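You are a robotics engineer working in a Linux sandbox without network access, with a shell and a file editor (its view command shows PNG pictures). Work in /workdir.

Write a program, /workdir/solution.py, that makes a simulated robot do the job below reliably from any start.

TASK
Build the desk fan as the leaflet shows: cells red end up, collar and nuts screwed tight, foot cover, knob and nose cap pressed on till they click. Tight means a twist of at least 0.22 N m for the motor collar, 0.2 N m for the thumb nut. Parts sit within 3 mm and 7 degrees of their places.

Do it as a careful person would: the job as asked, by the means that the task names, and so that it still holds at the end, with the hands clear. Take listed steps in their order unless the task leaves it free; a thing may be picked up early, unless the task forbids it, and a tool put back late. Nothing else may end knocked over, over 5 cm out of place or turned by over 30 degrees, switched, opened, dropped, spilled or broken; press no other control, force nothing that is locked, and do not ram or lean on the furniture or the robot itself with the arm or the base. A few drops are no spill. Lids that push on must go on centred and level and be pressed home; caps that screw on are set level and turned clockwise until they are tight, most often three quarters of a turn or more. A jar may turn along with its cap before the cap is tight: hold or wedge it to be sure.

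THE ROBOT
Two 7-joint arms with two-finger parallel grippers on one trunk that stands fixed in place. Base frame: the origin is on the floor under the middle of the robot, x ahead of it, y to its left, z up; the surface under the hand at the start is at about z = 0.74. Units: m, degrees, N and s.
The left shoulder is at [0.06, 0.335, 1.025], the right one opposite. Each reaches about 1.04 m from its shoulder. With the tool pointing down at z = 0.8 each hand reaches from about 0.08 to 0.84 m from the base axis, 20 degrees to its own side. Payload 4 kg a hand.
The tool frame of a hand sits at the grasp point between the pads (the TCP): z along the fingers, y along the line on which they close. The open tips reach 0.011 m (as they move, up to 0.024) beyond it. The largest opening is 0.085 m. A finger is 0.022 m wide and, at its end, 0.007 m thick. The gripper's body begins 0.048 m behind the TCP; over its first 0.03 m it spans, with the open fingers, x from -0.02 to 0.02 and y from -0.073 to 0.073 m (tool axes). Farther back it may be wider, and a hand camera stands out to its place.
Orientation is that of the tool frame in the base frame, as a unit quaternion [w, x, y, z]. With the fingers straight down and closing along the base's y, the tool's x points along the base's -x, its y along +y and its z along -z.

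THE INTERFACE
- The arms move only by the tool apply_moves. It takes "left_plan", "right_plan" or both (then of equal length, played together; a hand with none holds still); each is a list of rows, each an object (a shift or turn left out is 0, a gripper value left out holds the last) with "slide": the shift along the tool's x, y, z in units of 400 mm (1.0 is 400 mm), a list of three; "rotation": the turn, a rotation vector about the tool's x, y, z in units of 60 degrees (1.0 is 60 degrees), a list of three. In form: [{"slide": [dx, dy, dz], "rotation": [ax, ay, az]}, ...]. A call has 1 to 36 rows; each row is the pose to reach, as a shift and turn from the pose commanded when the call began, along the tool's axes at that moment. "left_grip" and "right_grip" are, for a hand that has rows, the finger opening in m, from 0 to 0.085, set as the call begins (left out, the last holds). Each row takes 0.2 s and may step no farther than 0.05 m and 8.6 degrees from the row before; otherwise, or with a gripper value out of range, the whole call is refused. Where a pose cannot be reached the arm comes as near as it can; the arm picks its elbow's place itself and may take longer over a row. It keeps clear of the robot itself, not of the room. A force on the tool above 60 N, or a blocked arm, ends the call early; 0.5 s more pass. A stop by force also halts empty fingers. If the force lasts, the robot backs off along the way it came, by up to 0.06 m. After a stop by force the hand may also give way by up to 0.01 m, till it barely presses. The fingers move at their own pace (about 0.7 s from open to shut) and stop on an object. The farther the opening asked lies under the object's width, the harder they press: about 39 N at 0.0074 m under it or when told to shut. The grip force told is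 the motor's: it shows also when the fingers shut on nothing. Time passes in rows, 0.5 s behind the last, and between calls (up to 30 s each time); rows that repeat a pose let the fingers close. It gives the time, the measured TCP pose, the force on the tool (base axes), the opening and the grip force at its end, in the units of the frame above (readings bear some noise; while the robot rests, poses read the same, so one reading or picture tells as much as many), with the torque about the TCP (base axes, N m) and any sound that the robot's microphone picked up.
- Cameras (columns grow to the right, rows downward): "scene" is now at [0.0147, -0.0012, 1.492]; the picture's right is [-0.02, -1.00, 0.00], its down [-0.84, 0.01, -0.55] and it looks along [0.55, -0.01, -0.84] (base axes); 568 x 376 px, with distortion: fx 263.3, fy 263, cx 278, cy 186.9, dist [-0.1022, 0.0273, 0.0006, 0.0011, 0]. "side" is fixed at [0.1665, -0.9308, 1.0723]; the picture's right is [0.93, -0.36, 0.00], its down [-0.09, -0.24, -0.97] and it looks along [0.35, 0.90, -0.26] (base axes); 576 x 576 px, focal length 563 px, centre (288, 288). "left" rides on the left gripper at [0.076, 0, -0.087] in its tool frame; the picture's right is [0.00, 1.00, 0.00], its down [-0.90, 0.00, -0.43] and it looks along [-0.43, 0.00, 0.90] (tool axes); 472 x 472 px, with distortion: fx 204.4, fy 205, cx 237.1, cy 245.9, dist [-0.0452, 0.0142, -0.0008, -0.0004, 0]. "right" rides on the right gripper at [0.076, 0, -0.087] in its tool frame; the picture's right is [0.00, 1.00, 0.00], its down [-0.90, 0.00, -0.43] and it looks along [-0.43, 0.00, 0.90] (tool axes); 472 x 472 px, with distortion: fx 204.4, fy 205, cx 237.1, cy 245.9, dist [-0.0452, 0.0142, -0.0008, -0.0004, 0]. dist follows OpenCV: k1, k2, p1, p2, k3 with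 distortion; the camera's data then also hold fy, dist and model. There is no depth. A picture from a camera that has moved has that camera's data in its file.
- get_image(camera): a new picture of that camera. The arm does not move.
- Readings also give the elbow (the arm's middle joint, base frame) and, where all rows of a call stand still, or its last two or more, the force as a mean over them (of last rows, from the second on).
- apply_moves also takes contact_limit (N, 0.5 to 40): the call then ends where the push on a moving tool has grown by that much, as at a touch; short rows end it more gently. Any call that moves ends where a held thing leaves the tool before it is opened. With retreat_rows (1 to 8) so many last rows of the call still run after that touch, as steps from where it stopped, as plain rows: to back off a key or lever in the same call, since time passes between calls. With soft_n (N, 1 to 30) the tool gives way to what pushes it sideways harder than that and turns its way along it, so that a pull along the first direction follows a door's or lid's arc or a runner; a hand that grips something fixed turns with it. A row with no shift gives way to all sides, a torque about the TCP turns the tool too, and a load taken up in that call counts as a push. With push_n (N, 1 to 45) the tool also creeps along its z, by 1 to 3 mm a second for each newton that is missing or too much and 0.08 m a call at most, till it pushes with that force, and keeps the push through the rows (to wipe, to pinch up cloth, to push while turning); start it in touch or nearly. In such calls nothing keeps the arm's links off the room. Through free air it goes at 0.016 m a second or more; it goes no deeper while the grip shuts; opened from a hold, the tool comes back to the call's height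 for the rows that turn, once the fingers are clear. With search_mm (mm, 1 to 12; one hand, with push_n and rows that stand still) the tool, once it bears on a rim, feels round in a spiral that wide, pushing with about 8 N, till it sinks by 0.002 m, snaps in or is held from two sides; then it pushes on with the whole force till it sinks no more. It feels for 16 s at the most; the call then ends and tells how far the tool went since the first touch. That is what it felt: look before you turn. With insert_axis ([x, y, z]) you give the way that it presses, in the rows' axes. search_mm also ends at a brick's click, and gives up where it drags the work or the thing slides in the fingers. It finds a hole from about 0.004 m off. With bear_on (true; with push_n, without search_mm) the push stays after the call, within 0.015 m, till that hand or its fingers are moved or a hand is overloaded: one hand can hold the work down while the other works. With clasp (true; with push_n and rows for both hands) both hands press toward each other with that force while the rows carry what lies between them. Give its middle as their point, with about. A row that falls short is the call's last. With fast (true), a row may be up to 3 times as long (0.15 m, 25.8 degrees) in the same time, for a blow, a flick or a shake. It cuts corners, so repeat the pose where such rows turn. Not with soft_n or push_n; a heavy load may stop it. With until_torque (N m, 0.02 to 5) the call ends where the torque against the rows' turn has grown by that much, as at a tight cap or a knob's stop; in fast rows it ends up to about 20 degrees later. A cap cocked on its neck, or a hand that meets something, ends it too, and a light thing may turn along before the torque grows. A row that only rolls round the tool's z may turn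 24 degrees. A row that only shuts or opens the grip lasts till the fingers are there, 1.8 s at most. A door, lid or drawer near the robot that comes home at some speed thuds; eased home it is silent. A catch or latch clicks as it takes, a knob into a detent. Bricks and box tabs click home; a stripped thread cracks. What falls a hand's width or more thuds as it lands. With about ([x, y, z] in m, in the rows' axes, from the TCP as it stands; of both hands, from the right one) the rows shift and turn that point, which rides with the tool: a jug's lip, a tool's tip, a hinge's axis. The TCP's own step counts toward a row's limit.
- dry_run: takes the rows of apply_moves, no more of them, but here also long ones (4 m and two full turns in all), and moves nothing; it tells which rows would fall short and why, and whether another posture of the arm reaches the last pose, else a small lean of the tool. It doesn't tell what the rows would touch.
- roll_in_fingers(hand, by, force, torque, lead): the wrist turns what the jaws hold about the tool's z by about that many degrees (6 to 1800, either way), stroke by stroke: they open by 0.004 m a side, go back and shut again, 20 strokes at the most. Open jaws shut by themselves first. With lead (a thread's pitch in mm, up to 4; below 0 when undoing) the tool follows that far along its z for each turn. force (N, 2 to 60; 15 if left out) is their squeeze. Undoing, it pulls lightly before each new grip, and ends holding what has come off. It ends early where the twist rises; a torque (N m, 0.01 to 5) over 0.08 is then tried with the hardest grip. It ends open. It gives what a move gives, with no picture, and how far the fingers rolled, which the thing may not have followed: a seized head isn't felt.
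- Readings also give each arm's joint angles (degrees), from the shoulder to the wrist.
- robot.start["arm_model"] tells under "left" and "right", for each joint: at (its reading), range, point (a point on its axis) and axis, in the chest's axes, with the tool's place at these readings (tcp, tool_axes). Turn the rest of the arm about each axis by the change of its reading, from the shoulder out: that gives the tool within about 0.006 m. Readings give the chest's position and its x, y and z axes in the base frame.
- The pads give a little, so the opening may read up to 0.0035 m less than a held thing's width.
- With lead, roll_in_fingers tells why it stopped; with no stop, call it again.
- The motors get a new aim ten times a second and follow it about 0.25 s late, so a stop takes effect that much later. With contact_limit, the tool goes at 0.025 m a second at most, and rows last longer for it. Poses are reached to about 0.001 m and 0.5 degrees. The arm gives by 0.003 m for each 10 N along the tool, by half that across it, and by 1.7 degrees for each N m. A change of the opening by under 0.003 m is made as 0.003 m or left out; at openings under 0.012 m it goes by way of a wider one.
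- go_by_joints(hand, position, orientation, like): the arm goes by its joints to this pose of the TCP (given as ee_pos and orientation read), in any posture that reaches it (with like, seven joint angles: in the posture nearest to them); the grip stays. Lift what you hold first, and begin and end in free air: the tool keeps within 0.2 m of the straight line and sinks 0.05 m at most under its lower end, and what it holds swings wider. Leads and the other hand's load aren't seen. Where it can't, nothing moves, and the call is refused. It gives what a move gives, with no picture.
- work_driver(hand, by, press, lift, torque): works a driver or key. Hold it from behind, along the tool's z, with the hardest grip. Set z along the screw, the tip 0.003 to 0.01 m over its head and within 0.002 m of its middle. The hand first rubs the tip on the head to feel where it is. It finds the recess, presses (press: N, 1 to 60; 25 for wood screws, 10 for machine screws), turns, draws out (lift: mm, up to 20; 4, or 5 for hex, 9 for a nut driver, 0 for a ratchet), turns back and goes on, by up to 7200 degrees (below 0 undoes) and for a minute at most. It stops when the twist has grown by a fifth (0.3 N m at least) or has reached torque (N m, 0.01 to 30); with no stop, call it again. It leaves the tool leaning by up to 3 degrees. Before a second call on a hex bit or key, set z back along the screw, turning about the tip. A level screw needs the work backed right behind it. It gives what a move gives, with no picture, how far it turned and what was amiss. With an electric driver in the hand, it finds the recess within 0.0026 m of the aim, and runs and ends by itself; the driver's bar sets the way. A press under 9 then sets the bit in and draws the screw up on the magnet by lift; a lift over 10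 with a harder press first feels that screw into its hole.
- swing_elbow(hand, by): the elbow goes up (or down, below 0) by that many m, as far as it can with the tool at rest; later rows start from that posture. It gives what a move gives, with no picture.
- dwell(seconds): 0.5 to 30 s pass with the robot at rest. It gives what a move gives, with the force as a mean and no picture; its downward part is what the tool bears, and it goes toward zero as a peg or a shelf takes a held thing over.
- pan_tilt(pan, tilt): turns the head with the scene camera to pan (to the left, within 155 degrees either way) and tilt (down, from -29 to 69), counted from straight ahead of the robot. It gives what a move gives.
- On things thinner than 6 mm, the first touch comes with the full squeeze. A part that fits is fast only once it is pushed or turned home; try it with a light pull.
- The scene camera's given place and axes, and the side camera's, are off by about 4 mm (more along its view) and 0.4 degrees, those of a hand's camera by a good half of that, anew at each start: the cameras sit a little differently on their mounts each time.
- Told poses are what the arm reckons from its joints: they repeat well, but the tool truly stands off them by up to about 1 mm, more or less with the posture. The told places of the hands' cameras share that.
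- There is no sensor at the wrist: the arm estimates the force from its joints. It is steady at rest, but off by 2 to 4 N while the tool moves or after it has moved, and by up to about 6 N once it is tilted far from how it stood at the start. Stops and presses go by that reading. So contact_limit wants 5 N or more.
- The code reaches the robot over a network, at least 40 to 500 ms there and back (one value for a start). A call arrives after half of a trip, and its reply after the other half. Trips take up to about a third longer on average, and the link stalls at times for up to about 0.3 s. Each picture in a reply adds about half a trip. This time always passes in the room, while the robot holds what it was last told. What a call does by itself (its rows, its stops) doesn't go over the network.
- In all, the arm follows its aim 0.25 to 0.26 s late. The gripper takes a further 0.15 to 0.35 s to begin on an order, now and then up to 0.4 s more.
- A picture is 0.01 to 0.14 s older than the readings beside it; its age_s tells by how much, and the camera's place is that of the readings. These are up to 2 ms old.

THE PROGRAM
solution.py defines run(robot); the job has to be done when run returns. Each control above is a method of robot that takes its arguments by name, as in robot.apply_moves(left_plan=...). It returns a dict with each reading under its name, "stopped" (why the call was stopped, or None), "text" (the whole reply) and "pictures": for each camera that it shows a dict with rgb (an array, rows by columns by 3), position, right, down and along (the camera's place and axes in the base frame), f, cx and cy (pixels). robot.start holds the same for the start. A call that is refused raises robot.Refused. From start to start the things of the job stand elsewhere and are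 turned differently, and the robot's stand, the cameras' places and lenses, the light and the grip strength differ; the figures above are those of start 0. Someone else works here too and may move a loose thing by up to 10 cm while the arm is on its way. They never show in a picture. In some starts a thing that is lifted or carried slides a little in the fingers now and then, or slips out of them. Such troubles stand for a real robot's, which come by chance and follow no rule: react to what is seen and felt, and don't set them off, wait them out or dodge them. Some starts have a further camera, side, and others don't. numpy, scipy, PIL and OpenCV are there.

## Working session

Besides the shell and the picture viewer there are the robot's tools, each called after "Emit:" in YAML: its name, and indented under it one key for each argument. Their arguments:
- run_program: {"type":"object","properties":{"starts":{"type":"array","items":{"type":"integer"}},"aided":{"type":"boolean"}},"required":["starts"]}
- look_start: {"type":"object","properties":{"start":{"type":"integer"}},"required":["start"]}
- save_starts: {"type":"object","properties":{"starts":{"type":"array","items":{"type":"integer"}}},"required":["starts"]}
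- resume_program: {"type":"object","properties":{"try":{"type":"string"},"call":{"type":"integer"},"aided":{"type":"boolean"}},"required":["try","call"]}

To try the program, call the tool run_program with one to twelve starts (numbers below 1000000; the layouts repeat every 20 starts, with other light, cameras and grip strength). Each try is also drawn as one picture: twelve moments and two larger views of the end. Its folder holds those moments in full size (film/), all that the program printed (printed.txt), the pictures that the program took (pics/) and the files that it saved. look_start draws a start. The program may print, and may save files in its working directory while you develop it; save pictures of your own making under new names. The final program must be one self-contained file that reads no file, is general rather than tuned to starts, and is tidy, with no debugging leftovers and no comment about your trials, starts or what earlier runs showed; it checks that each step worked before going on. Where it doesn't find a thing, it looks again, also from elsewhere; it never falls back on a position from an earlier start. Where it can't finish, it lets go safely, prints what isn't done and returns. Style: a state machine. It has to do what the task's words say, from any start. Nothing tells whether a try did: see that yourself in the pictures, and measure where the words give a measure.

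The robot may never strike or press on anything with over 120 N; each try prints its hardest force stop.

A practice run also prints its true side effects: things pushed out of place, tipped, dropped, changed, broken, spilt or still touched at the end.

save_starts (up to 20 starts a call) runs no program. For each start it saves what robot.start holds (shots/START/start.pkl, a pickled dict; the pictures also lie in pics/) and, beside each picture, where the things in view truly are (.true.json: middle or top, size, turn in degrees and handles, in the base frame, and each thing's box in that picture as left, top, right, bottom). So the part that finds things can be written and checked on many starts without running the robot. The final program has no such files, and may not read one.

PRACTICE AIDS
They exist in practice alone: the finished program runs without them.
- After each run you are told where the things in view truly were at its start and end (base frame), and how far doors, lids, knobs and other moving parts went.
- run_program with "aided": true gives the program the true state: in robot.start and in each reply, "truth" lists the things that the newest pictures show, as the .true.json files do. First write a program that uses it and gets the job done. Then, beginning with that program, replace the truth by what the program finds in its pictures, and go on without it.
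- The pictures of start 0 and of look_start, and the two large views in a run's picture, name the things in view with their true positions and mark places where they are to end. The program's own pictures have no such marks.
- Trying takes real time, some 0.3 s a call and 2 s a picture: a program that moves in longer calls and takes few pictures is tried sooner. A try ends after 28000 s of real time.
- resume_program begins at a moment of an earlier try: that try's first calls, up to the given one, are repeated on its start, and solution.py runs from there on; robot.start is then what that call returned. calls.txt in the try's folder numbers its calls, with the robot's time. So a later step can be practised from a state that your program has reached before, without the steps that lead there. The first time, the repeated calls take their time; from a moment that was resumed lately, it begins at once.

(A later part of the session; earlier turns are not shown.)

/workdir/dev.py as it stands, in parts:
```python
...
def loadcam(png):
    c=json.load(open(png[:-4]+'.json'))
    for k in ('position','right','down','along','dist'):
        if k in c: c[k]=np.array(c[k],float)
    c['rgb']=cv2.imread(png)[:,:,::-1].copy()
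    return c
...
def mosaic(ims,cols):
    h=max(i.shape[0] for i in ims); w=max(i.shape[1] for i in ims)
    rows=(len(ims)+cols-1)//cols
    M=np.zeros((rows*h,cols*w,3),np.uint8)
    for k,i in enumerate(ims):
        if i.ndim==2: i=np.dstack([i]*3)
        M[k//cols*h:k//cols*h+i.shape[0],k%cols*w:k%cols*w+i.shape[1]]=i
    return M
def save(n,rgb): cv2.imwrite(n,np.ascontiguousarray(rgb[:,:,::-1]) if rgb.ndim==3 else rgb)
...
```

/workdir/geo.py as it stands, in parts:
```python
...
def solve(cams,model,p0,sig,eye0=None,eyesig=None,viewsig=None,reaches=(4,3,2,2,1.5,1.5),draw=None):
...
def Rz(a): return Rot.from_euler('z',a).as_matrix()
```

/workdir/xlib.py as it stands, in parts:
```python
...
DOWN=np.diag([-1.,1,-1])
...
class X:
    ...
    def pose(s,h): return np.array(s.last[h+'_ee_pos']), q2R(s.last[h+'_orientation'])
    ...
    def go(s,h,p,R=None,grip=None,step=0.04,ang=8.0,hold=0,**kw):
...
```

View /workdir/v/a.png

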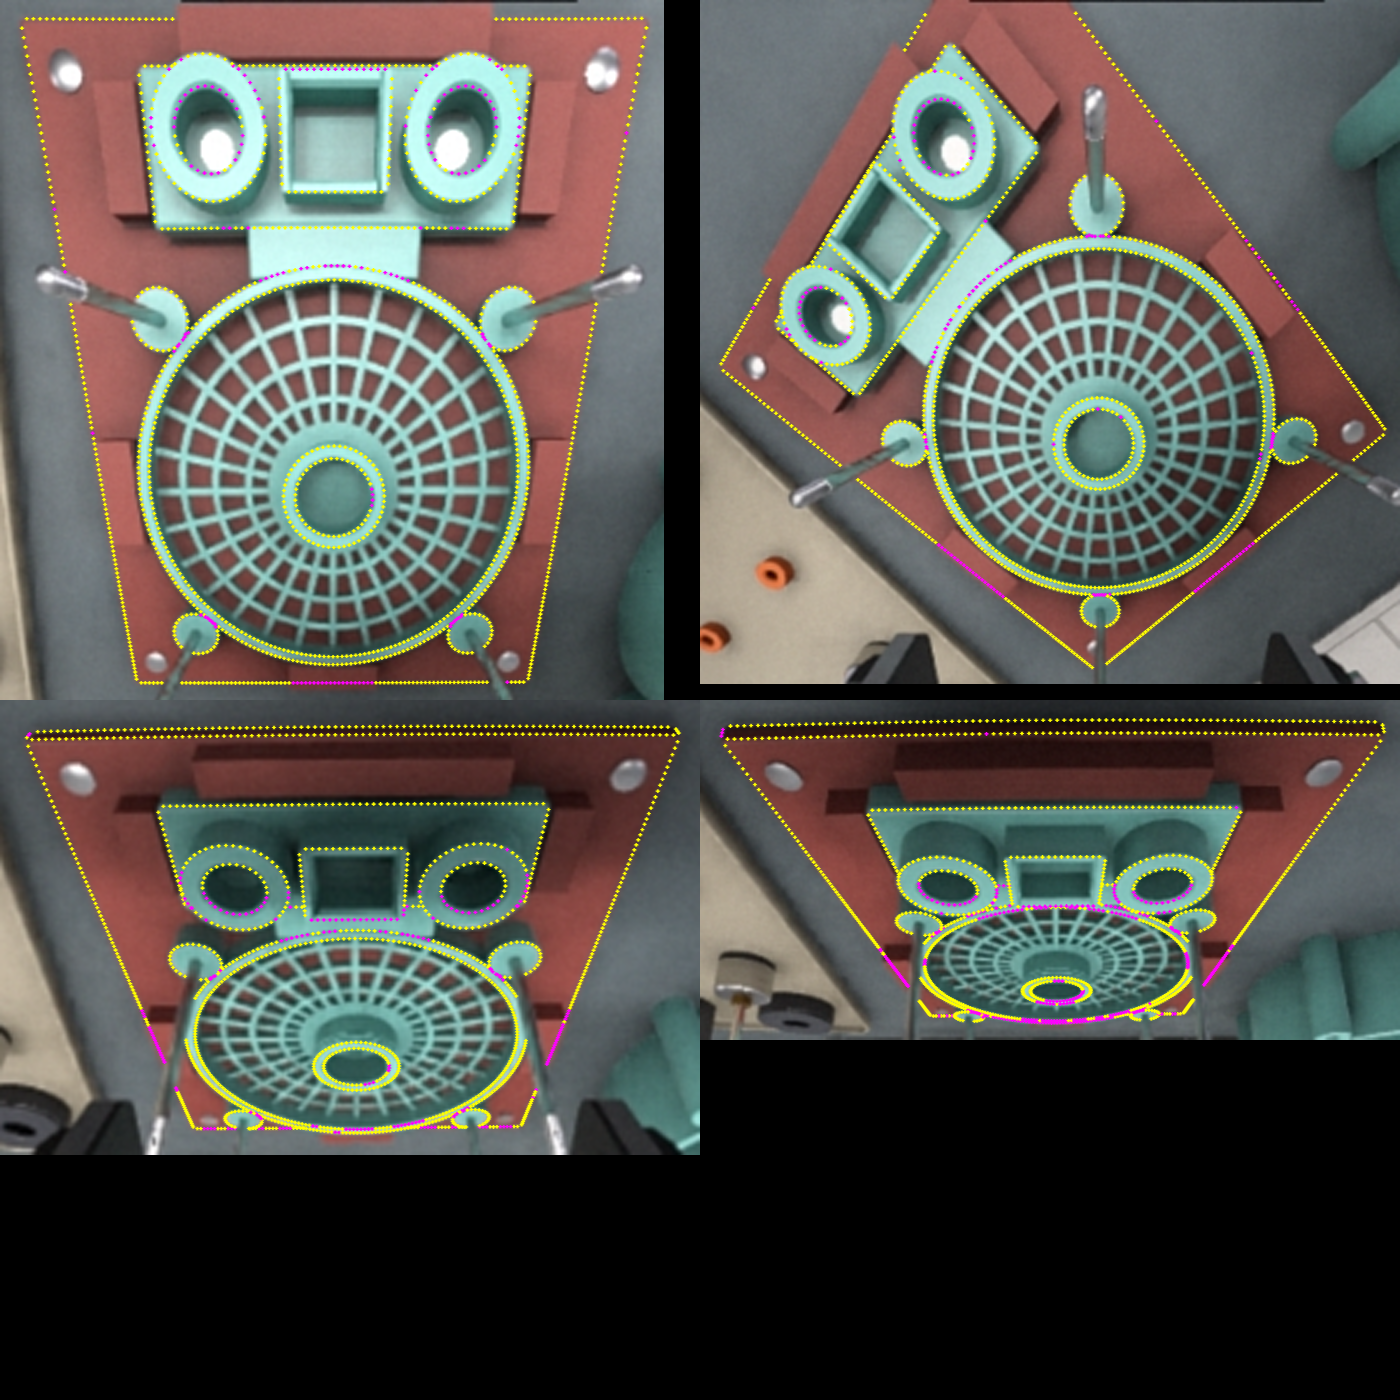

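```bash
cd /workdir
python3 -c "
from dev import *
P='runs/003_start0/pics/'
def cr(f,x,y,w,s=None): 
    i=loadcam(P+f)['rgb']; i=cv2.copyMakeBorder(i,100,100,100,100,0); return cv2.resize(i[y+100-w:y+100+w,x+100-w:x+100+w].copy(),(400,400),interpolation=cv2.INTER_CUBIC)
save('v/a.png',mosaic([cr('069_right.png',400,165,50),cr('069_right.png',277,220,50),cr('069_right.png',207,212,50),cr('069_right.png',342,203,40),
cr('069_right.png',210,118,33),cr('069_right.png',304,130,33),cr('074_right.png',183,178,25),cr('076_right.png',287,243,33),
cr('035_left.png',100,222,33),cr('037_left.png',75,235,40),cr('041_left.png',238,203,75),cr('046_left.png',410,80,75)],4))
"
```

```text
(no output)
```

View /workdir/v/a.png

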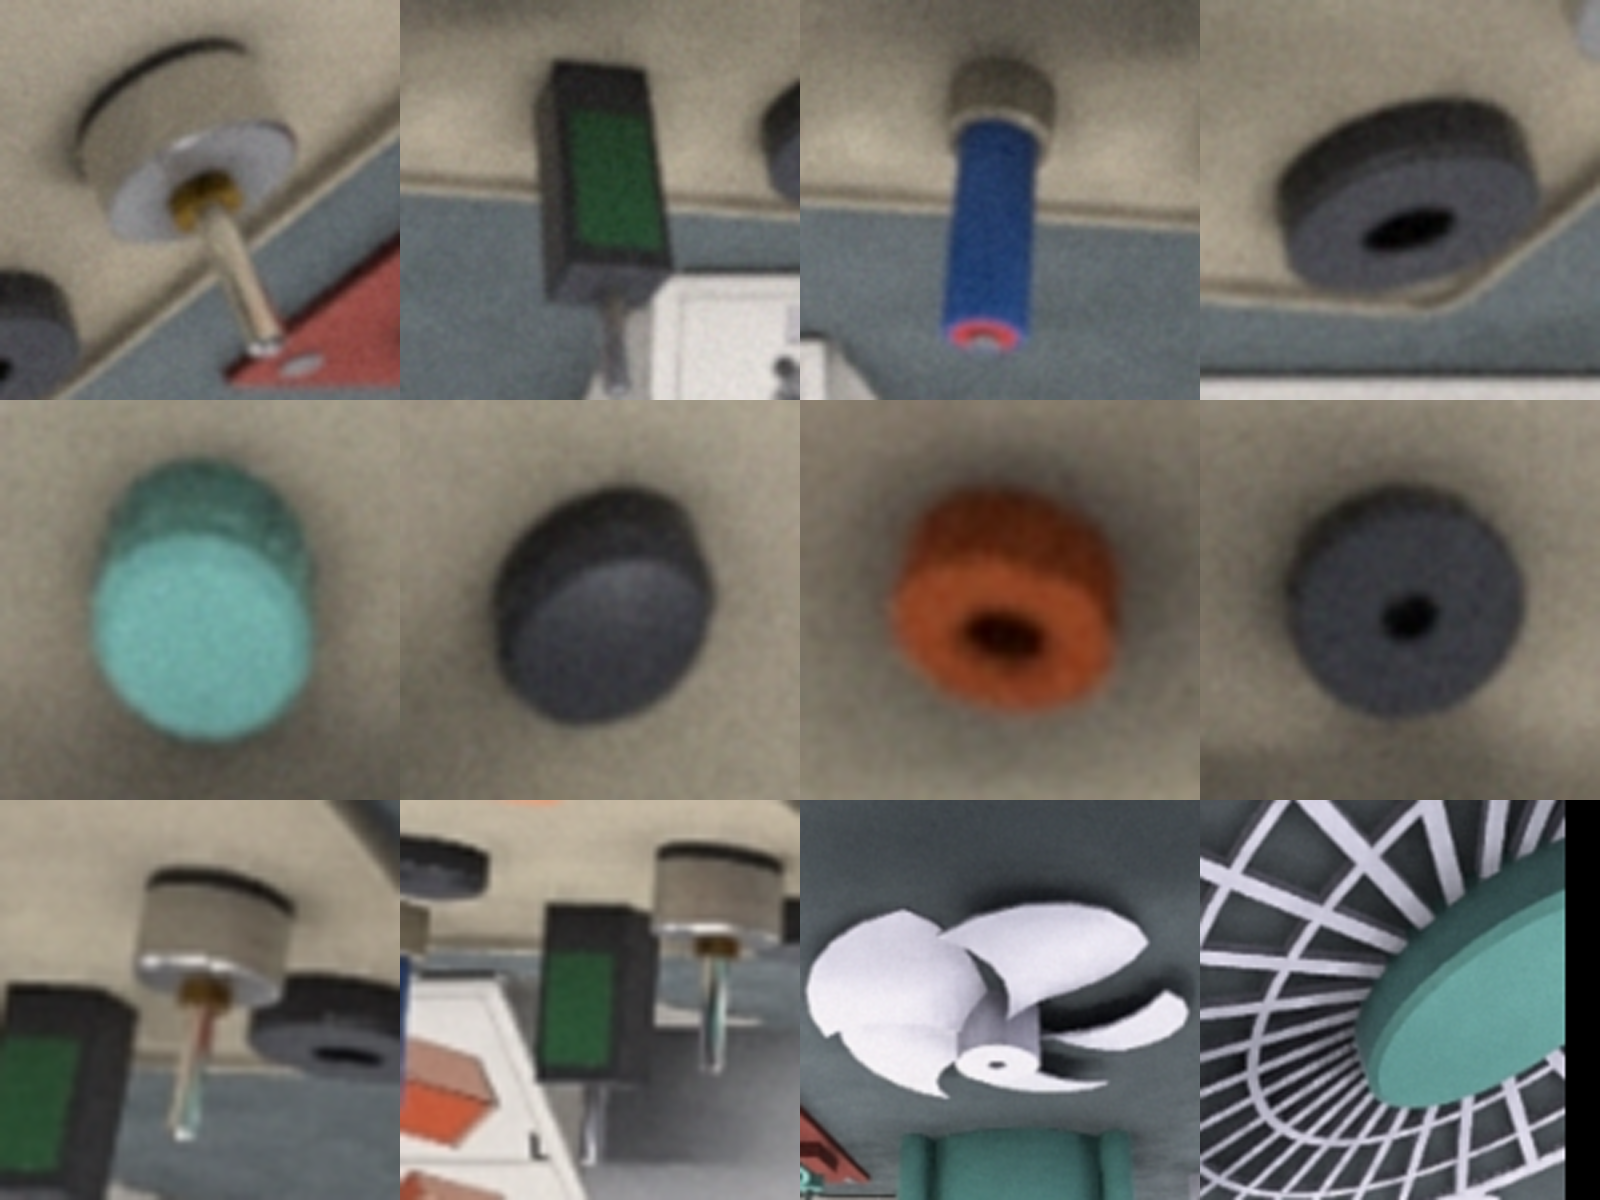

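```bash
cd /workdir; cat > g2.py <<'EOF'
from geo import *
np.set_printoptions(suppress=True,linewidth=150)
cams=[loadcam(f'runs/003_start0/pics/{k:03d}_right.png') for k in (65,67,69,72,74,76,80,83)]+[loadcam(f'runs/002_start0/pics/{k:03d}_right.png') for k in (48,50,52,55,57,59)]
pos=dict(mo=(0.561,-0.266),ce=(0.609,-0.409),cf=(0.6,-0.476),b1=(0.488,-0.257),b2=(0.481,-0.32),b3=(0.471,-0.387),co=(0.629,-0.273),kn=(0.54,-0.397),no=(0.551,-0.335),nu=(0.421,-0.247))
sw=dict(swx=0.619,swy=-0.344)
p0={}
for k,v in pos.items(): p0[k+'x'],p0[k+'y']=v
p0.update(z=0.744,moh=0.02,mor=0.014,mbr=0.005,mbh=0.025,msr=0.0025,cer=0.009,ceh=0.065,rgr=0.012,rgh=0.014,br=0.0075,bi=0.003,bh=0.008,cor=0.024,coi=0.009,coh=0.015,knr=0.011,knh=0.014,nor=0.012,noh=0.010,nur=0.0125,nuh=0.013,nui=0.0025,nu0=0.004)
def model(p):
    g=type('P',(),p); s=[]
    s+=[('cyl',g.mox,g.moy,0,g.moh,g.mor,0,'tb'),('cyl',g.mox,g.moy,g.moh,g.mbh,g.mbr,0),('cyl',g.mox,g.moy,g.mbh,0.056,g.msr,0,'s')]
    for k in ('ce','cf'): s+=[('cyl',p[k+'x'],p[k+'y'],0.0,g.ceh,g.cer,0,'ts'),('cyl',p[k+'x'],p[k+'y'],0,g.rgh,g.rgr,0,'tsb')]
    for k in ('b1','b2','b3'): s+=[('cyl',p[k+'x'],p[k+'y'],0,g.bh,g.br,g.bi)]
    s+=[('cyl',g.cox,g.coy,0,g.coh,g.cor,g.coi),('cyl',g.knx,g.kny,0,g.knh,g.knr,0),('cyl',g.nox,g.noy,0,g.noh,g.nor,0),('cyl',g.nux,g.nuy,g.nu0,g.nuh,g.nur,g.nui)]
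    return np.eye(3),np.array([0,0,g.z]),s
p,e=solve(cams,model,p0,{'*':0.002,'a':0.02},draw=(0,2,5,6),viewsig=[0.0003]*3+[0.0007]*3,reaches=(7,6,5,4,3,3,2,2,2))
print('switch')
def model2(p):
    g=type('P',(),p)
    return Rz(g.a),np.array([g.x,g.y,Z]),[('box',-g.hx,g.hx,-g.hy,g.hy,0,g.h),('cyl',0,0,g.h,g.t,g.r,0,'st')]
Z=p['z']
solve(cams,model2,dict(x=0.619,y=-0.344,a=np.radians(-9),hx=0.01,hy=0.012,h=0.056,t=0.08,r=0.003),{'*':0.002,'a':0.02},eye0=e,eyesig=[1e-6]*6,reaches=(5,4,3,3,2,2,2))
EOF
time python3 g2.py | grep -v '^ *\[' 
cat > g3.py <<'EOF'
from geo import *
np.set_printoptions(suppress=True,linewidth=150)
e=np.r_[np.array([0.79,1.07,1.34])*1e-3,np.radians([0.201,-0.113,0.266])]
A=lambda *ks:[loadcam(f'runs/002_start0/pics/{k:03d}_left.png') for k in ks]
B=lambda *ks:[loadcam(f'runs/003_start0/pics/{k:03d}_left.png') for k in ks]
kw=dict(eye0=e,eyesig=[1e-6]*6,viewsig=[0.0003]*3+[0.0007]*3,reaches=(6,5,4,3,3,2,2,2))
Z=0.7405
def drum(p):
    g=type('P',(),p); s=[('cyl',0,0,0,g.h,g.r,g.ri)]
    for k in (-1,1):
        for j in (-1,1): s.append(('cyl',j*g.b,k*g.b,0,g.lh,g.lr,g.li))
    return Rz(g.a),np.array([g.x,g.y,Z]),s
print('drum');solve(A(25,30,37,39)+B(5,9,32,35,37),drum,dict(x=0.6087,y=0.119,a=np.radians(3),h=0.056,r=0.075,ri=0.071,b=0.06,lh=0.056,lr=0.009,li=0.0035),{'*':0.002,'a':0.02},**kw)
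def guard(p):
    g=type('P',(),p); s=[('cyl',0,0,0,g.h,g.r,g.ri),('cyl',0,0,g.h0,g.hh,g.hr,0)]
    for k in (-1,1):
        for j in (-1,1): s.append(('cyl',j*g.b,k*g.b,0,g.lh,g.lr,g.li))
    return Rz(g.a),np.array([g.x,g.y,Z]),s
print('guard');solve(A(37,39,42,44)+B(41,46,49,52,56,60),guard,dict(x=0.4227,y=0.286,a=np.radians(-3),h=0.004,r=0.075,ri=0.071,b=0.06,lh=0.004,lr=0.009,li=0.0035,h0=0.004,hh=0.014,hr=0.018),{'*':0.002,'a':0.02},draw=(2,5),**kw)
def rotor(p):
    g=type('P',(),p); return np.eye(3),np.array([g.x,g.y,Z]),[('cyl',0,0,g.h0,g.h,g.r,g.ri,'ts')]
print('rotor');solve(A(25,30,32,37,42,44)+B(41,46,28),rotor,dict(x=0.402,y=0.106,h0=0.012,h=0.021,r=0.012,ri=0.003),{'*':0.003,'a':0.02},**kw)
def cover(p):
    g=type('P',(),p); return Rz(g.a),np.array([g.x,g.y,Z]),[('box',-g.l,g.l,-g.w,g.w,0,g.h)]
print('cover');solve(A(37,39)+B(49,52,56,60),cover,dict(x=0.6327,y=0.318,a=np.radians(-42),l=0.058,w=0.0345,h=0.04),{'*':0.003,'a':0.02},**kw)
EOF
cp v/a.png v/b.png; python3 g3.py | grep -v '^ *\[' 
```

```text
mox=560.60(0.14) moy=-266.71(0.16) cex=608.50(0.14) cey=-409.56(0.17) cfx=599.27(0.16) cfy=-476.89(0.22) b1x=487.72(0.17) b1y=-257.01(0.18) b2x=481.17(0.16) b2y=-320.42(0.16) b3x=470.89(0.17) b3y=-387.23(0.18) cox=628.53(0.15) coy=-273.45(0.16) knx=539.37(0.14) kny=-397.66(0.17) nox=550.53(0.13) noy=-335.14(0.15) nux=420.67(0.22) nuy=-247.51(0.21) z=744.26(0.22) moh=21.49(0.09) mor=13.64(0.04) mbr=4.74(0.04) mbh=21.72(0.12) msr=2.24(0.05) cer=8.72(0.02) ceh=62.82(0.11) rgr=12.09(0.04) rgh=17.56(0.10) br=7.87(0.02) bi=2.81(0.03) bh=6.65(0.06) cor=23.81(0.04) coi=8.57(0.08) coh=13.98(0.08) knr=10.90(0.03) knh=12.39(0.09) nor=11.73(0.04) noh=7.39(0.13) nur=12.31(0.04) nuh=11.66(0.13) nui=2.81(0.05) nu0=0.58(0.21)
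eye mm [-0.64 -1.3   1.02] deg [ 0.028 -0.06  -0.175] sd [0.18 0.17 0.27 0.47 0.51 0.65] res [0.29 0.26 0.29 0.23 0.24 0.21 0.32 0.26 0.31 0.32 0.27 0.27 0.27 0.26]
switch
x=619.21(0.04) y=-344.92(0.03) a=-151.76(3.41) hx=9.63(0.04) hy=11.57(0.04) h=54.63(0.09) t=78.42(0.11) r=2.08(0.06)
eye mm [-0.64 -1.3   1.02] deg [ 0.028 -0.06  -0.175] sd [0. 0. 0. 0. 0. 0.] res [0.62 0.31 0.44 0.47 0.35 0.27 0.46 0.29 0.33 0.36]
drum
x=608.65(0.14) y=119.16(0.14) a=57.87(0.44) h=55.10(0.08) r=74.90(0.05) ri=69.91(0.05) b=59.43(0.04) lh=55.05(0.09) lr=9.02(0.02) li=3.14(0.04)
eye mm [0.79 1.07 1.34] deg [ 0.201 -0.113  0.266] sd [0. 0. 0. 0. 0. 0.] res [0.11 0.1  0.1  0.13 0.11 0.12 0.2  0.35 0.22]
guard
x=422.29(0.11) y=287.32(0.11) a=-56.29(0.36) h=0.04(0.04) r=75.34(0.04) ri=70.26(0.04) b=59.77(0.03) lh=0.13(0.05) lr=8.98(0.02) li=3.10(0.03) h0=0.43(0.09) hh=10.07(0.06) hr=18.10(0.03)
eye mm [0.79 1.07 1.34] deg [ 0.201 -0.113  0.266] sd [0. 0. 0. 0. 0. 0.] res [0.09 0.08 0.07 0.08 0.2  0.18 0.11 0.09 0.1  0.1 ]
rotor
x=402.43(0.14) y=106.37(0.14) h0=12.00(3.00) h=19.90(0.17) r=13.91(0.04) ri=2.66(0.05)
eye mm [0.79 1.07 1.34] deg [ 0.201 -0.113  0.266] sd [0. 0. 0. 0. 0. 0.] res [0.08 0.2  0.07 0.11 0.12 0.16 0.24 0.13 0.16]
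cover
x=632.56(0.15) y=318.35(0.15) a=-737.21(0.75) l=57.82(0.06) w=34.45(0.04) h=39.39(0.11)
eye mm [0.79 1.07 1.34] deg [ 0.201 -0.113  0.266] sd [0. 0. 0. 0. 0. 0.] res [0.05 0.06 0.04 0.11 0.11 0.07]
real	0m16.600s
user	0m23.574s
sys	0m0.204s
```

View /workdir/v/a.png

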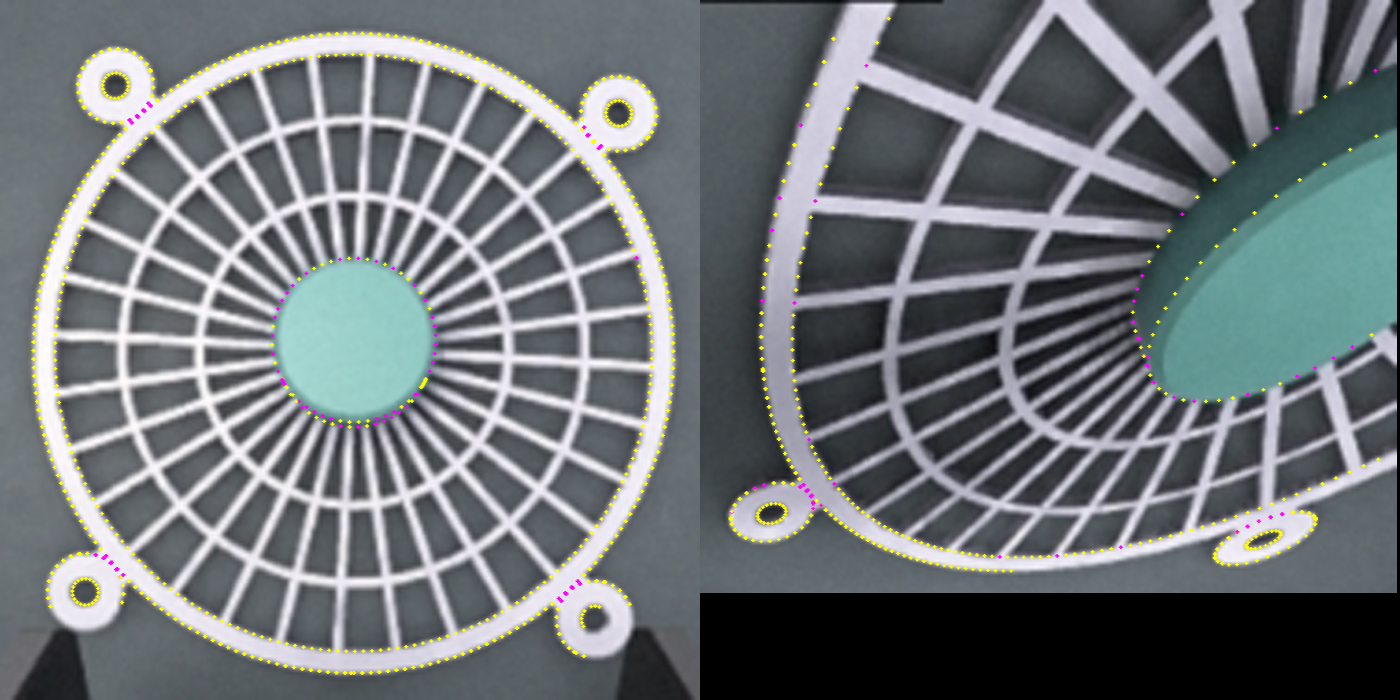

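```bash
cd /workdir
cat > e3.py <<'EOF'
def tip(w): return 0.011+(np.sqrt(0.0573**2-(w/2-0.0046)**2)-0.043)*13/14.2
def say(t,r,h='right'):
    print(t,'t',r['time_s'],'p',r[h+'_ee_pos'],'q',r[h+'_orientation'],'F',r[h+'_contact_force'],'T',r[h+'_torque'],'w',r[h+'_grip_width'],r[h+'_gripper_force'],'|',r['stopped'],{k:v for k,v in r.items() if k not in KNOWN and not k.startswith(('left','right'))})
KNOWN={'stopped','text','time_s','chest position','chest axes','head pan, tilt','truth','pictures'}
def run(robot):
    x=X(robot); h='right'
    def call(name,**kw):
        x.last=getattr(robot,name)(**kw); return x.last
    def fine(p,R,grip=None,n=2):
        r=x.go(h,p,R,grip=grip,hold=1)
        for i in range(n):
            e=np.array(r[h+'_ee_pos'])-p
            print('   err',(e*1e3).round(1),Rot.from_matrix(x.pose(h)[1]@R.T).as_rotvec(degrees=True).round(2))
            if np.linalg.norm(e)<0.0002: break
            r=x.go(h,p,R,hold=1)
        return r
    still=lambda n:[{'slide':[0,0,0]}]*n
    x.go('left',[0.4,0.35,1.07],DOWN)
    R=Rz(180)@DOWN
    x.go(h,[0.5,-0.35,0.95],Rz(90)@DOWN)
    r=fine([0.37,-0.15,0.92],R,0.0); print(r[h+'_joint angles'])
    say('dwell',call('dwell',seconds=1.0))
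    fine([0.37,-0.15,0.775],R)
    say('touch',x.go(h,[0.37,-0.15,0.755],R,step=0.002,contact_limit=5))
    say('dwell',call('dwell',seconds=0.5))
    say('push',call('apply_moves',right_plan=still(8),push_n=10))
    say('dwell',call('dwell',seconds=0.5))
    say('push',call('apply_moves',right_plan=still(8),push_n=30))
    say('dwell',call('dwell',seconds=0.5))
    fine([0.37,-0.15,0.90],R)
    for w in (0.0,0.02,0.04,0.06,0.085):
        call('apply_moves',right_plan=still(1),right_grip=w); say('w',x.last); robot.get_image(camera=h)
    C=np.array([0.560,-0.090,0.74])
    fine(C+[-0.06,0,0.14],R); robot.get_image(camera=h)
    m=np.array([0.5606,-0.2667,0.744])
    R=Rz(225)@DOWN
    fine(m+[0,0,0.13],R,0.045); robot.get_image(camera=h)
    g=0.0165+tip(0.028)
    fine(m+[0,0,g],R); robot.get_image(camera=h)
    say('grip',call('apply_moves',right_plan=still(1),right_grip=0.024)); robot.get_image(camera=h)
    fine(m+[0,0,0.15],R); robot.get_image(camera=h)
    R=Rz(180)@DOWN
    fine(C+[0,0,0.15],R); fine(C+[0,0,0.03+g],R); robot.get_image(camera=h)
    say('ins',x.go(h,C+[0,0,g],R,step=0.002,contact_limit=5))
    say('push',call('apply_moves',right_plan=still(5),push_n=10))
    print(x.last['text'])
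    say('open',call('apply_moves',right_plan=still(1),right_grip=0.04))
    fine(C+[0,0,0.15],R); robot.get_image(camera=h)
    m=np.array([0.6285,-0.2735,0.744])
    R=Rz(90)@DOWN
    fine(m+[0,0,0.13],R,0.065); robot.get_image(camera=h)
    g=0.003+tip(0.048)
    fine(m+[0,0,g],R)
    say('grip',call('apply_moves',right_plan=still(1),right_grip=0.044)); robot.get_image(camera=h)
    fine(m+[0,0,0.15],R); robot.get_image(camera=h)
    R=Rz(180)@DOWN
    fine(C+[0,0,0.15],R); fine(C+[0,0,0.035+g],R); robot.get_image(camera=h)
    say('ins',x.go(h,C+[0,0,g+0.01],R,step=0.002,contact_limit=5))
    say('push',call('apply_moves',right_plan=still(4),push_n=5))
    r=call('roll_in_fingers',hand=h,by=1080,lead=2,torque=0.3); say('roll',r); print(r['text'])
    robot.get_image(camera=h)
    x.go(h,C+[0,0,0.15],x.pose(h)[1],grip=0.07); robot.get_image(camera=h)
EOF
cat xlib.py e3.py > solution.py
```

```text
(no output)
```

Emit:
run_program:
  starts: [0]

```text
start 0: the program ran to its end; ended at 162 s after 85 calls; force stops 0; side effects: none; picture: runs/004_start0/film.png
truly, at the start (base frame, m): desk fan motor middle [0.561, -0.266, 0.772], turned -100.0 degrees; blue cell middle [0.609, -0.409, 0.776], turned -93.0 degrees; blue cell middle [0.6, -0.476, 0.776], turned -101.0 degrees; speed switch middle [0.619, -0.344, 0.784], turned -99.0 degrees; white fan rotor middle [0.402, 0.105, 0.75], turned -71.0 degrees; fan drum middle [0.608, 0.118, 0.768], turned -87.0 degrees; front guard middle [0.422, 0.285, 0.747], turned -93.0 degrees; orange bush middle [0.488, -0.257, 0.748], turned -96.0 degrees; orange bush middle [0.481, -0.32, 0.748], turned -95.0 degrees; orange bush middle [0.471, -0.387, 0.748], turned -99.0 degrees; orange bush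 middle [0.458, -0.457, 0.748], turned -99.0 degrees; motor collar middle [0.629, -0.273, 0.751], turned -99.0 degrees; foot cover middle [0.632, 0.317, 0.76], turned -42.0 degrees; speed knob middle [0.54, -0.397, 0.751], turned -104.0 degrees; nose cap middle [0.551, -0.335, 0.75], turned -93.0 degrees; thumb nut middle [0.421, -0.247, 0.75], turned -93.0 degrees
truly, at the end (base frame, m): desk fan motor middle [0.56, -0.091, 0.778], turned -146.0 degrees; blue cell middle [0.609, -0.409, 0.776], turned -93.0 degrees; blue cell middle [0.6, -0.476, 0.776], turned -101.0 degrees; speed switch middle [0.619, -0.344, 0.784], turned -99.0 degrees; white fan rotor middle [0.402, 0.105, 0.75], turned -71.0 degrees; fan drum middle [0.608, 0.118, 0.768], turned -87.0 degrees; front guard middle [0.422, 0.285, 0.747], turned -93.0 degrees; orange bush middle [0.488, -0.257, 0.748], turned -96.0 degrees; orange bush middle [0.481, -0.32, 0.748], turned -95.0 degrees; orange bush middle [0.471, -0.387, 0.748], turned -99.0 degrees; orange bush middle [0.458, -0.457, 0.748], turned -99.0 degrees; motor collar middle [0.56, -0.09, 0.768], turned 175.0 degrees; foot cover middle [0.632, 0.317, 0.76], turned -42.0 degrees; speed knob middle [0.54, -0.397, 0.751], turned -104.0 degrees; nose cap middle [0.551, -0.335, 0.75], turned -93.0 degrees; thumb nut middle [0.421, -0.247, 0.75], turned -93.0 degrees
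0.2  0.9 -4.6] [-0.34  0.    0.  ]
   err [-0.3 -0.3 -0.5] [ 0.23 -0.   -0.11]
   err [-0.6 -1.2 -1.3] [ 0.   0.  -0.4]
   err [0.6 0.  1.2] [0.   0.   0.16]
   err [ 0.  -0.1 -0.8] [0.   0.   0.16]
   err [-0.3 -0.2  0.7] [ 0.   0.  -0.4]
grip t 77.5 p [0.6293, -0.2737, 0.7683] q [0.0, 0.708, -0.706, 0.0] F [0.6, 0.1, 0.9] T [-0.25, 0.02, -0.03] w 0.0472 18.7 | None {}
   err [-0.8 -0.1 -0.1] [0.   0.   0.16]
   err [0.2 0.  0.1] [ 0.   0.  -0.4]
   err [-0.6  0.3  0.4] [ 0.46 -0.11 -0.11]
   err [ 0.  -0.1 -0.7] [-0.11  0.   -0.11]
   err [-0.4 -0.4  0.4] [-0.23  0.11 -0.11]
   err [-0.1 -0.1 -0.9] [-0.23  0.11 -0.11]
  go right [ 0.56  -0.09   0.774] err [-0.0002 -0.0002  0.0124] stopped in row 9 (right hand): the force on the tool changed by as much as was asked; the commanded pose now lies on the row's line, as far along as the tool got
ins t 92.5 p [0.5598, -0.0902, 0.7864] q [-0.002, 1.0, -0.001, -0.001] F [0.0, -0.2, 1.0] T [-0.22, -0.15, -0.12] w 0.0464 18.1 | stopped in row 9 (right hand): the force on the tool changed by as much as was asked; the commanded pose now lies on the row's line, as far along as the tool got {'stopped in row 9 (right hand)': "the force on the tool changed by as much as was asked; the commanded pose now lies on the row's line, as far along as the tool got"}
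push t 93.9 p [0.5598, -0.0902, 0.7864] q [-0.002, 1.0, -0.001, -0.001] F [-1.5, -0.8, 6.1] T [-0.27, -0.08, -0.12] w 0.0464 17.5 | None {}
roll t 159.8 p [0.5602, -0.0902, 0.7817] q [-0.003, -0.089, 0.996, -0.006] F [-0.4, 0.9, 1.0] T [-0.05, -0.03, -0.13] w 0.0696 0.0 | None {'fingers rolled': 890.0, 'strokes': 6}
time_s: 159.8
left_ee_pos: [0.3999, 0.3498, 1.0699]
left_orientation: [0.001, -0.001, 1.0, 0.0]
left_contact_force: [0.1, -1.3, 0.4]
left_mean force: [0.11, -1.22, 0.54]
left_torque: [0.36, -0.08, -0.12]
left_grip_width: 0.0852
left_gripper_force: 0.1
left_joint angles: [-50.3, 9.0, -53.9, 96.2, 7.5, 78.4, 175.1]
left_elbow: [0.0929, 0.3821, 1.441]
right_ee_pos: [0.5602, -0.0902, 0.7817]
right_orientation: [-0.003, -0.089, 0.996, -0.006]
right_contact_force: [-0.4, 0.9, 1.0]
right_mean force: [-0.03, 0.94, 0.9]
right_torque: [-0.05, -0.03, -0.13]
right_grip_width: 0.0696
right_gripper_force: 0.0
right_joint angles: [49.0, 55.8, 43.9, 82.5, -41.2, 59.0, -165.8]
right_elbow: [0.295, -0.07, 1.258]
chest position: [0.0, 0.0001, 1.0248]
chest axes: [[1.0, 0.0, 0.0], [0.0, 1.0, 0.0], [0.0, 0.0, 1.0]]
head pan, tilt: [-0.9, 57.0]
fingers rolled: 890.0
strokes: 6
```

```bash
cd /workdir; head -62 runs/004_start0/printed.txt | cut -c1-210;  ls runs/004_start0/pics/*right.png | xargs -n1 basename | tr '\n' ' '; cat > show.py <<'EOF'
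import sys,glob
from dev import *
d,cam=sys.argv[1],sys.argv[2]; fs=sorted(glob.glob(f'{glob.glob("runs/"+d+"*")[0]}/pics/*_{cam}.png'),key=lambda f:int(f.split('/')[-1].split('_')[0]))
fs=eval('fs['+sys.argv[3]+']') if ':' in sys.argv[3] else [f for f in fs if int(f.split('/')[-1].split('_')[0]) in eval('['+sys.argv[3]+']')]
crop=eval(sys.argv[5]) if len(sys.argv)>5 else (0,0,472,472,0.75)
ims=[]
for f in fs:
    i=loadcam(f)['rgb'][crop[1]:crop[3],crop[0]:crop[2]].copy(); i=cv2.resize(i,None,fx=crop[4],fy=crop[4],interpolation=cv2.INTER_CUBIC if crop[4]>1 else cv2.INTER_AREA); cv2.putText(i,f.split('/')[-1].split('_')[0],(5,20),0,0.6,(255,255,0),2); ims.append(i)
save('v/a.png',mosaic(ims,int(sys.argv[4]) if len(sys.argv)>4 else 4))
EOF
python3 show.py 004 right 1: 5
```

```text
   err [-0.3 -0.4  0.1] [-0.23 -0.11  0.11]
   err [ 0.5 -0.2 -0.1] [-0.34 -0.11  0.  ]
[31.8, 15.8, 2.4, 113.9, -1.0, 50.2, -28.8]
dwell t 12.0 p [0.3698, -0.1502, 0.9196] q [-0.002, 1.0, 0.0, 0.001] F [1.3, 0.3, 1.1] T [-0.03, 0.0, 0.04] w 0.0 30.7 | None {}
   err [-0.9  0.5  0.1] [0.11 0.11 0.  ]
   err [0.5 0.4 0.1] [0.11 0.11 0.  ]
  go right [ 0.37  -0.15   0.755] err [-0.0001 -0.0006  0.0089] stopped in row 8 (right hand): the force on the tool changed by as much as was asked; the commanded pose now lies on the row's line, as far along 
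touch t 17.6 p [0.3699, -0.1506, 0.7639] q [-0.001, 1.0, 0.0, -0.001] F [-1.2, -1.3, 0.8] T [-0.07, -0.29, 0.1] w 0.0 30.7 | stopped in row 8 (right hand): the force on the tool changed by as much as was asked;
dwell t 18.8 p [0.37, -0.1506, 0.7639] q [-0.001, 1.0, 0.0, -0.001] F [-1.3, -1.4, 0.1] T [-0.06, -0.3, 0.11] w 0.0 30.7 | None {}
push t 20.9 p [0.3699, -0.1506, 0.7639] q [-0.001, 1.0, 0.0, 0.0] F [-2.9, -2.5, 9.8] T [-0.1, -0.27, 0.13] w 0.0 30.8 | None {}
dwell t 22.0 p [0.3699, -0.1506, 0.7639] q [-0.001, 1.0, 0.0, 0.0] F [-2.9, -2.4, 9.9] T [-0.1, -0.3, 0.12] w 0.0 31.4 | None {}
push t 24.2 p [0.3699, -0.1505, 0.7638] q [0.001, 1.0, 0.0, 0.001] F [-6.3, -4.7, 29.7] T [-0.11, -0.13, 0.09] w 0.0 30.5 | None {}
dwell t 25.3 p [0.3699, -0.1505, 0.7638] q [0.001, 1.0, 0.0, 0.001] F [-6.1, -4.6, 29.8] T [-0.13, -0.1, 0.08] w 0.0 30.8 | None {}
  go right [ 0.37 -0.15  0.9 ] err [ 0.0001  0.0006 -0.0119] None
   err [  0.1   0.6 -11.9] [-0.11 -0.11  0.  ]
   err [0.  0.3 0.1] [-0.11 -0.11  0.  ]
w t 29.6 p [0.3698, -0.1504, 0.9001] q [-0.002, 1.0, 0.001, -0.003] F [-0.9, -1.0, 0.3] T [0.15, -0.28, -0.07] w 0.0 30.8 | None {}
w t 31.1 p [0.3699, -0.1504, 0.9001] q [-0.002, 1.0, 0.001, -0.003] F [-1.1, -0.8, 0.2] T [0.12, -0.31, -0.09] w 0.02 0.1 | None {}
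w t 32.4 p [0.3699, -0.1504, 0.9001] q [-0.002, 1.0, 0.001, -0.003] F [-0.9, -0.9, 0.4] T [0.13, -0.28, -0.08] w 0.04 0.1 | None {}
w t 33.9 p [0.3699, -0.1504, 0.9001] q [-0.002, 1.0, 0.001, -0.003] F [-1.2, -0.8, 0.5] T [0.11, -0.3, -0.08] w 0.06 0.0 | None {}
w t 35.2 p [0.3699, -0.1504, 0.9001] q [-0.002, 1.0, 0.001, -0.003] F [-1.0, -1.0, 0.5] T [0.14, -0.29, -0.07] w 0.0848 0.2 | None {}
   err [ 0.8 -0.7  0. ] [ 0.11 -0.11  0.11]
   err [-0.9  0.9 -0.5] [-0.23 -0.11 -0.34]
   err [-0.4  0.  -0.9] [ 0.08  0.41 -0.08]
   err [-0.1 -0.1  0.1] [ 0.09 -0.21 -0.08]
   err [-0.8 -0.2 -0.7] [ 0.11  0.04 -0.23]
   err [0.6 0.  0.5] [0.11 0.04 0.28]
grip t 46.7 p [0.5603, -0.2658, 0.784] q [-0.001, 0.924, 0.381, 0.0] F [-1.1, -0.2, 1.2] T [-0.06, -0.29, -0.22] w 0.0276 18.0 | None {}
   err [ 0.1 -0.5  0. ] [ 0.11  0.04 -0.18]
   err [0.  0.4 0. ] [-0.51  0.04  0.39]
   err [0.  0.2 0.5] [ 0.23 -0.    0.34]
   err [ 0.1 -0.6  0. ] [-0.34  0.    0.  ]
   err [-0.2 -0.4 -0.7] [ 0.23 -0.   -0.11]
   err [0.2 0.5 0.4] [-0.34  0.    0.  ]
  go right [ 0.56   -0.09    0.7799] err [-0.0003 -0.0002  0.01  ] stopped in row 14 (right hand): the force on the tool changed by as much as was asked; the commanded pose now lies on the row's line, as far al
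ins t 61.1 p [0.5597, -0.0902, 0.7899] q [-0.002, 1.0, 0.0, 0.0] F [-0.5, 0.6, 1.4] T [-0.11, 0.03, -0.11] w 0.0276 17.8 | stopped in row 14 (right hand): the force on the tool changed by as much as was asked; 
push t 62.7 p [0.5601, -0.09, 0.7899] q [-0.002, 1.0, -0.001, 0.001] F [-3.3, -0.8, 10.0] T [-0.06, 0.01, -0.14] w 0.0276 18.4 | None {}
time_s: 62.7
left_ee_pos: [0.3997, 0.3498, 1.07]
left_orientation: [0.001, -0.001, 1.0, 0.0]
left_contact_force: [-0.1, -1.4, 0.7]
left_mean force: [-0.21, -1.39, 0.7]
left_torque: [0.31, 0.07, 0.0]
left_grip_width: 0.0852
left_gripper_force: 0.1
left_joint angles: [-50.3, 9.1, -54.0, 96.2, 7.5, 78.4, 175.1]
left_elbow: [0.0929, 0.3821, 1.441]
right_ee_pos: [0.5601, -0.09, 0.7899]
right_orientation: [-0.002, 1.0, -0.001, 0.001]
right_contact_force: [-3.3, -0.8, 10.0]
right_mean force: [-2.52, -0.47, 8.26]
right_torque: [-0.06, 0.01, -0.14]
right_grip_width: 0.0276
right_gripper_force: 18.4
right_joint angles: [26.6, 48.4, 2.1, 82.1, -2.2, 49.3, -23.8]
right_elbow: [0.3441, -0.1939, 1.3039]
right joints allow a turn about the tool's z of: [190.0, -240.0]
chest position: [-0.0002, 0.0001, 1.0248]
chest axes: [[1.0, 0.0, 0.0002], [0.0, 1.0, 0.0], [-0.0002, 0.0, 1.0]]
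head pan, tilt: [-0.9, 57.0]
open t 64.3 p [0.5599, -0.0901, 0.7899] q [-0.002, 1.0, 0.0, 0.0] F [-0.6, 0.1, 1.5] T [-0.01, 0.0, -0.05] w 0.0396 0.1 | None {}
  go right [ 0.56 -0.09  0.89] err [-0.0002  0.0009 -0.0046] None
000_right.png 025_right.png 027_right.png 030_right.png 032_right.png 034_right.png 039_right.png 042_right.png 047_right.png 049_right.png 054_right.png 062_right.png 071_right.png 076_right.png 082_right.png 086_right.png 095_right.png 100_right.png 102_right.png 
```

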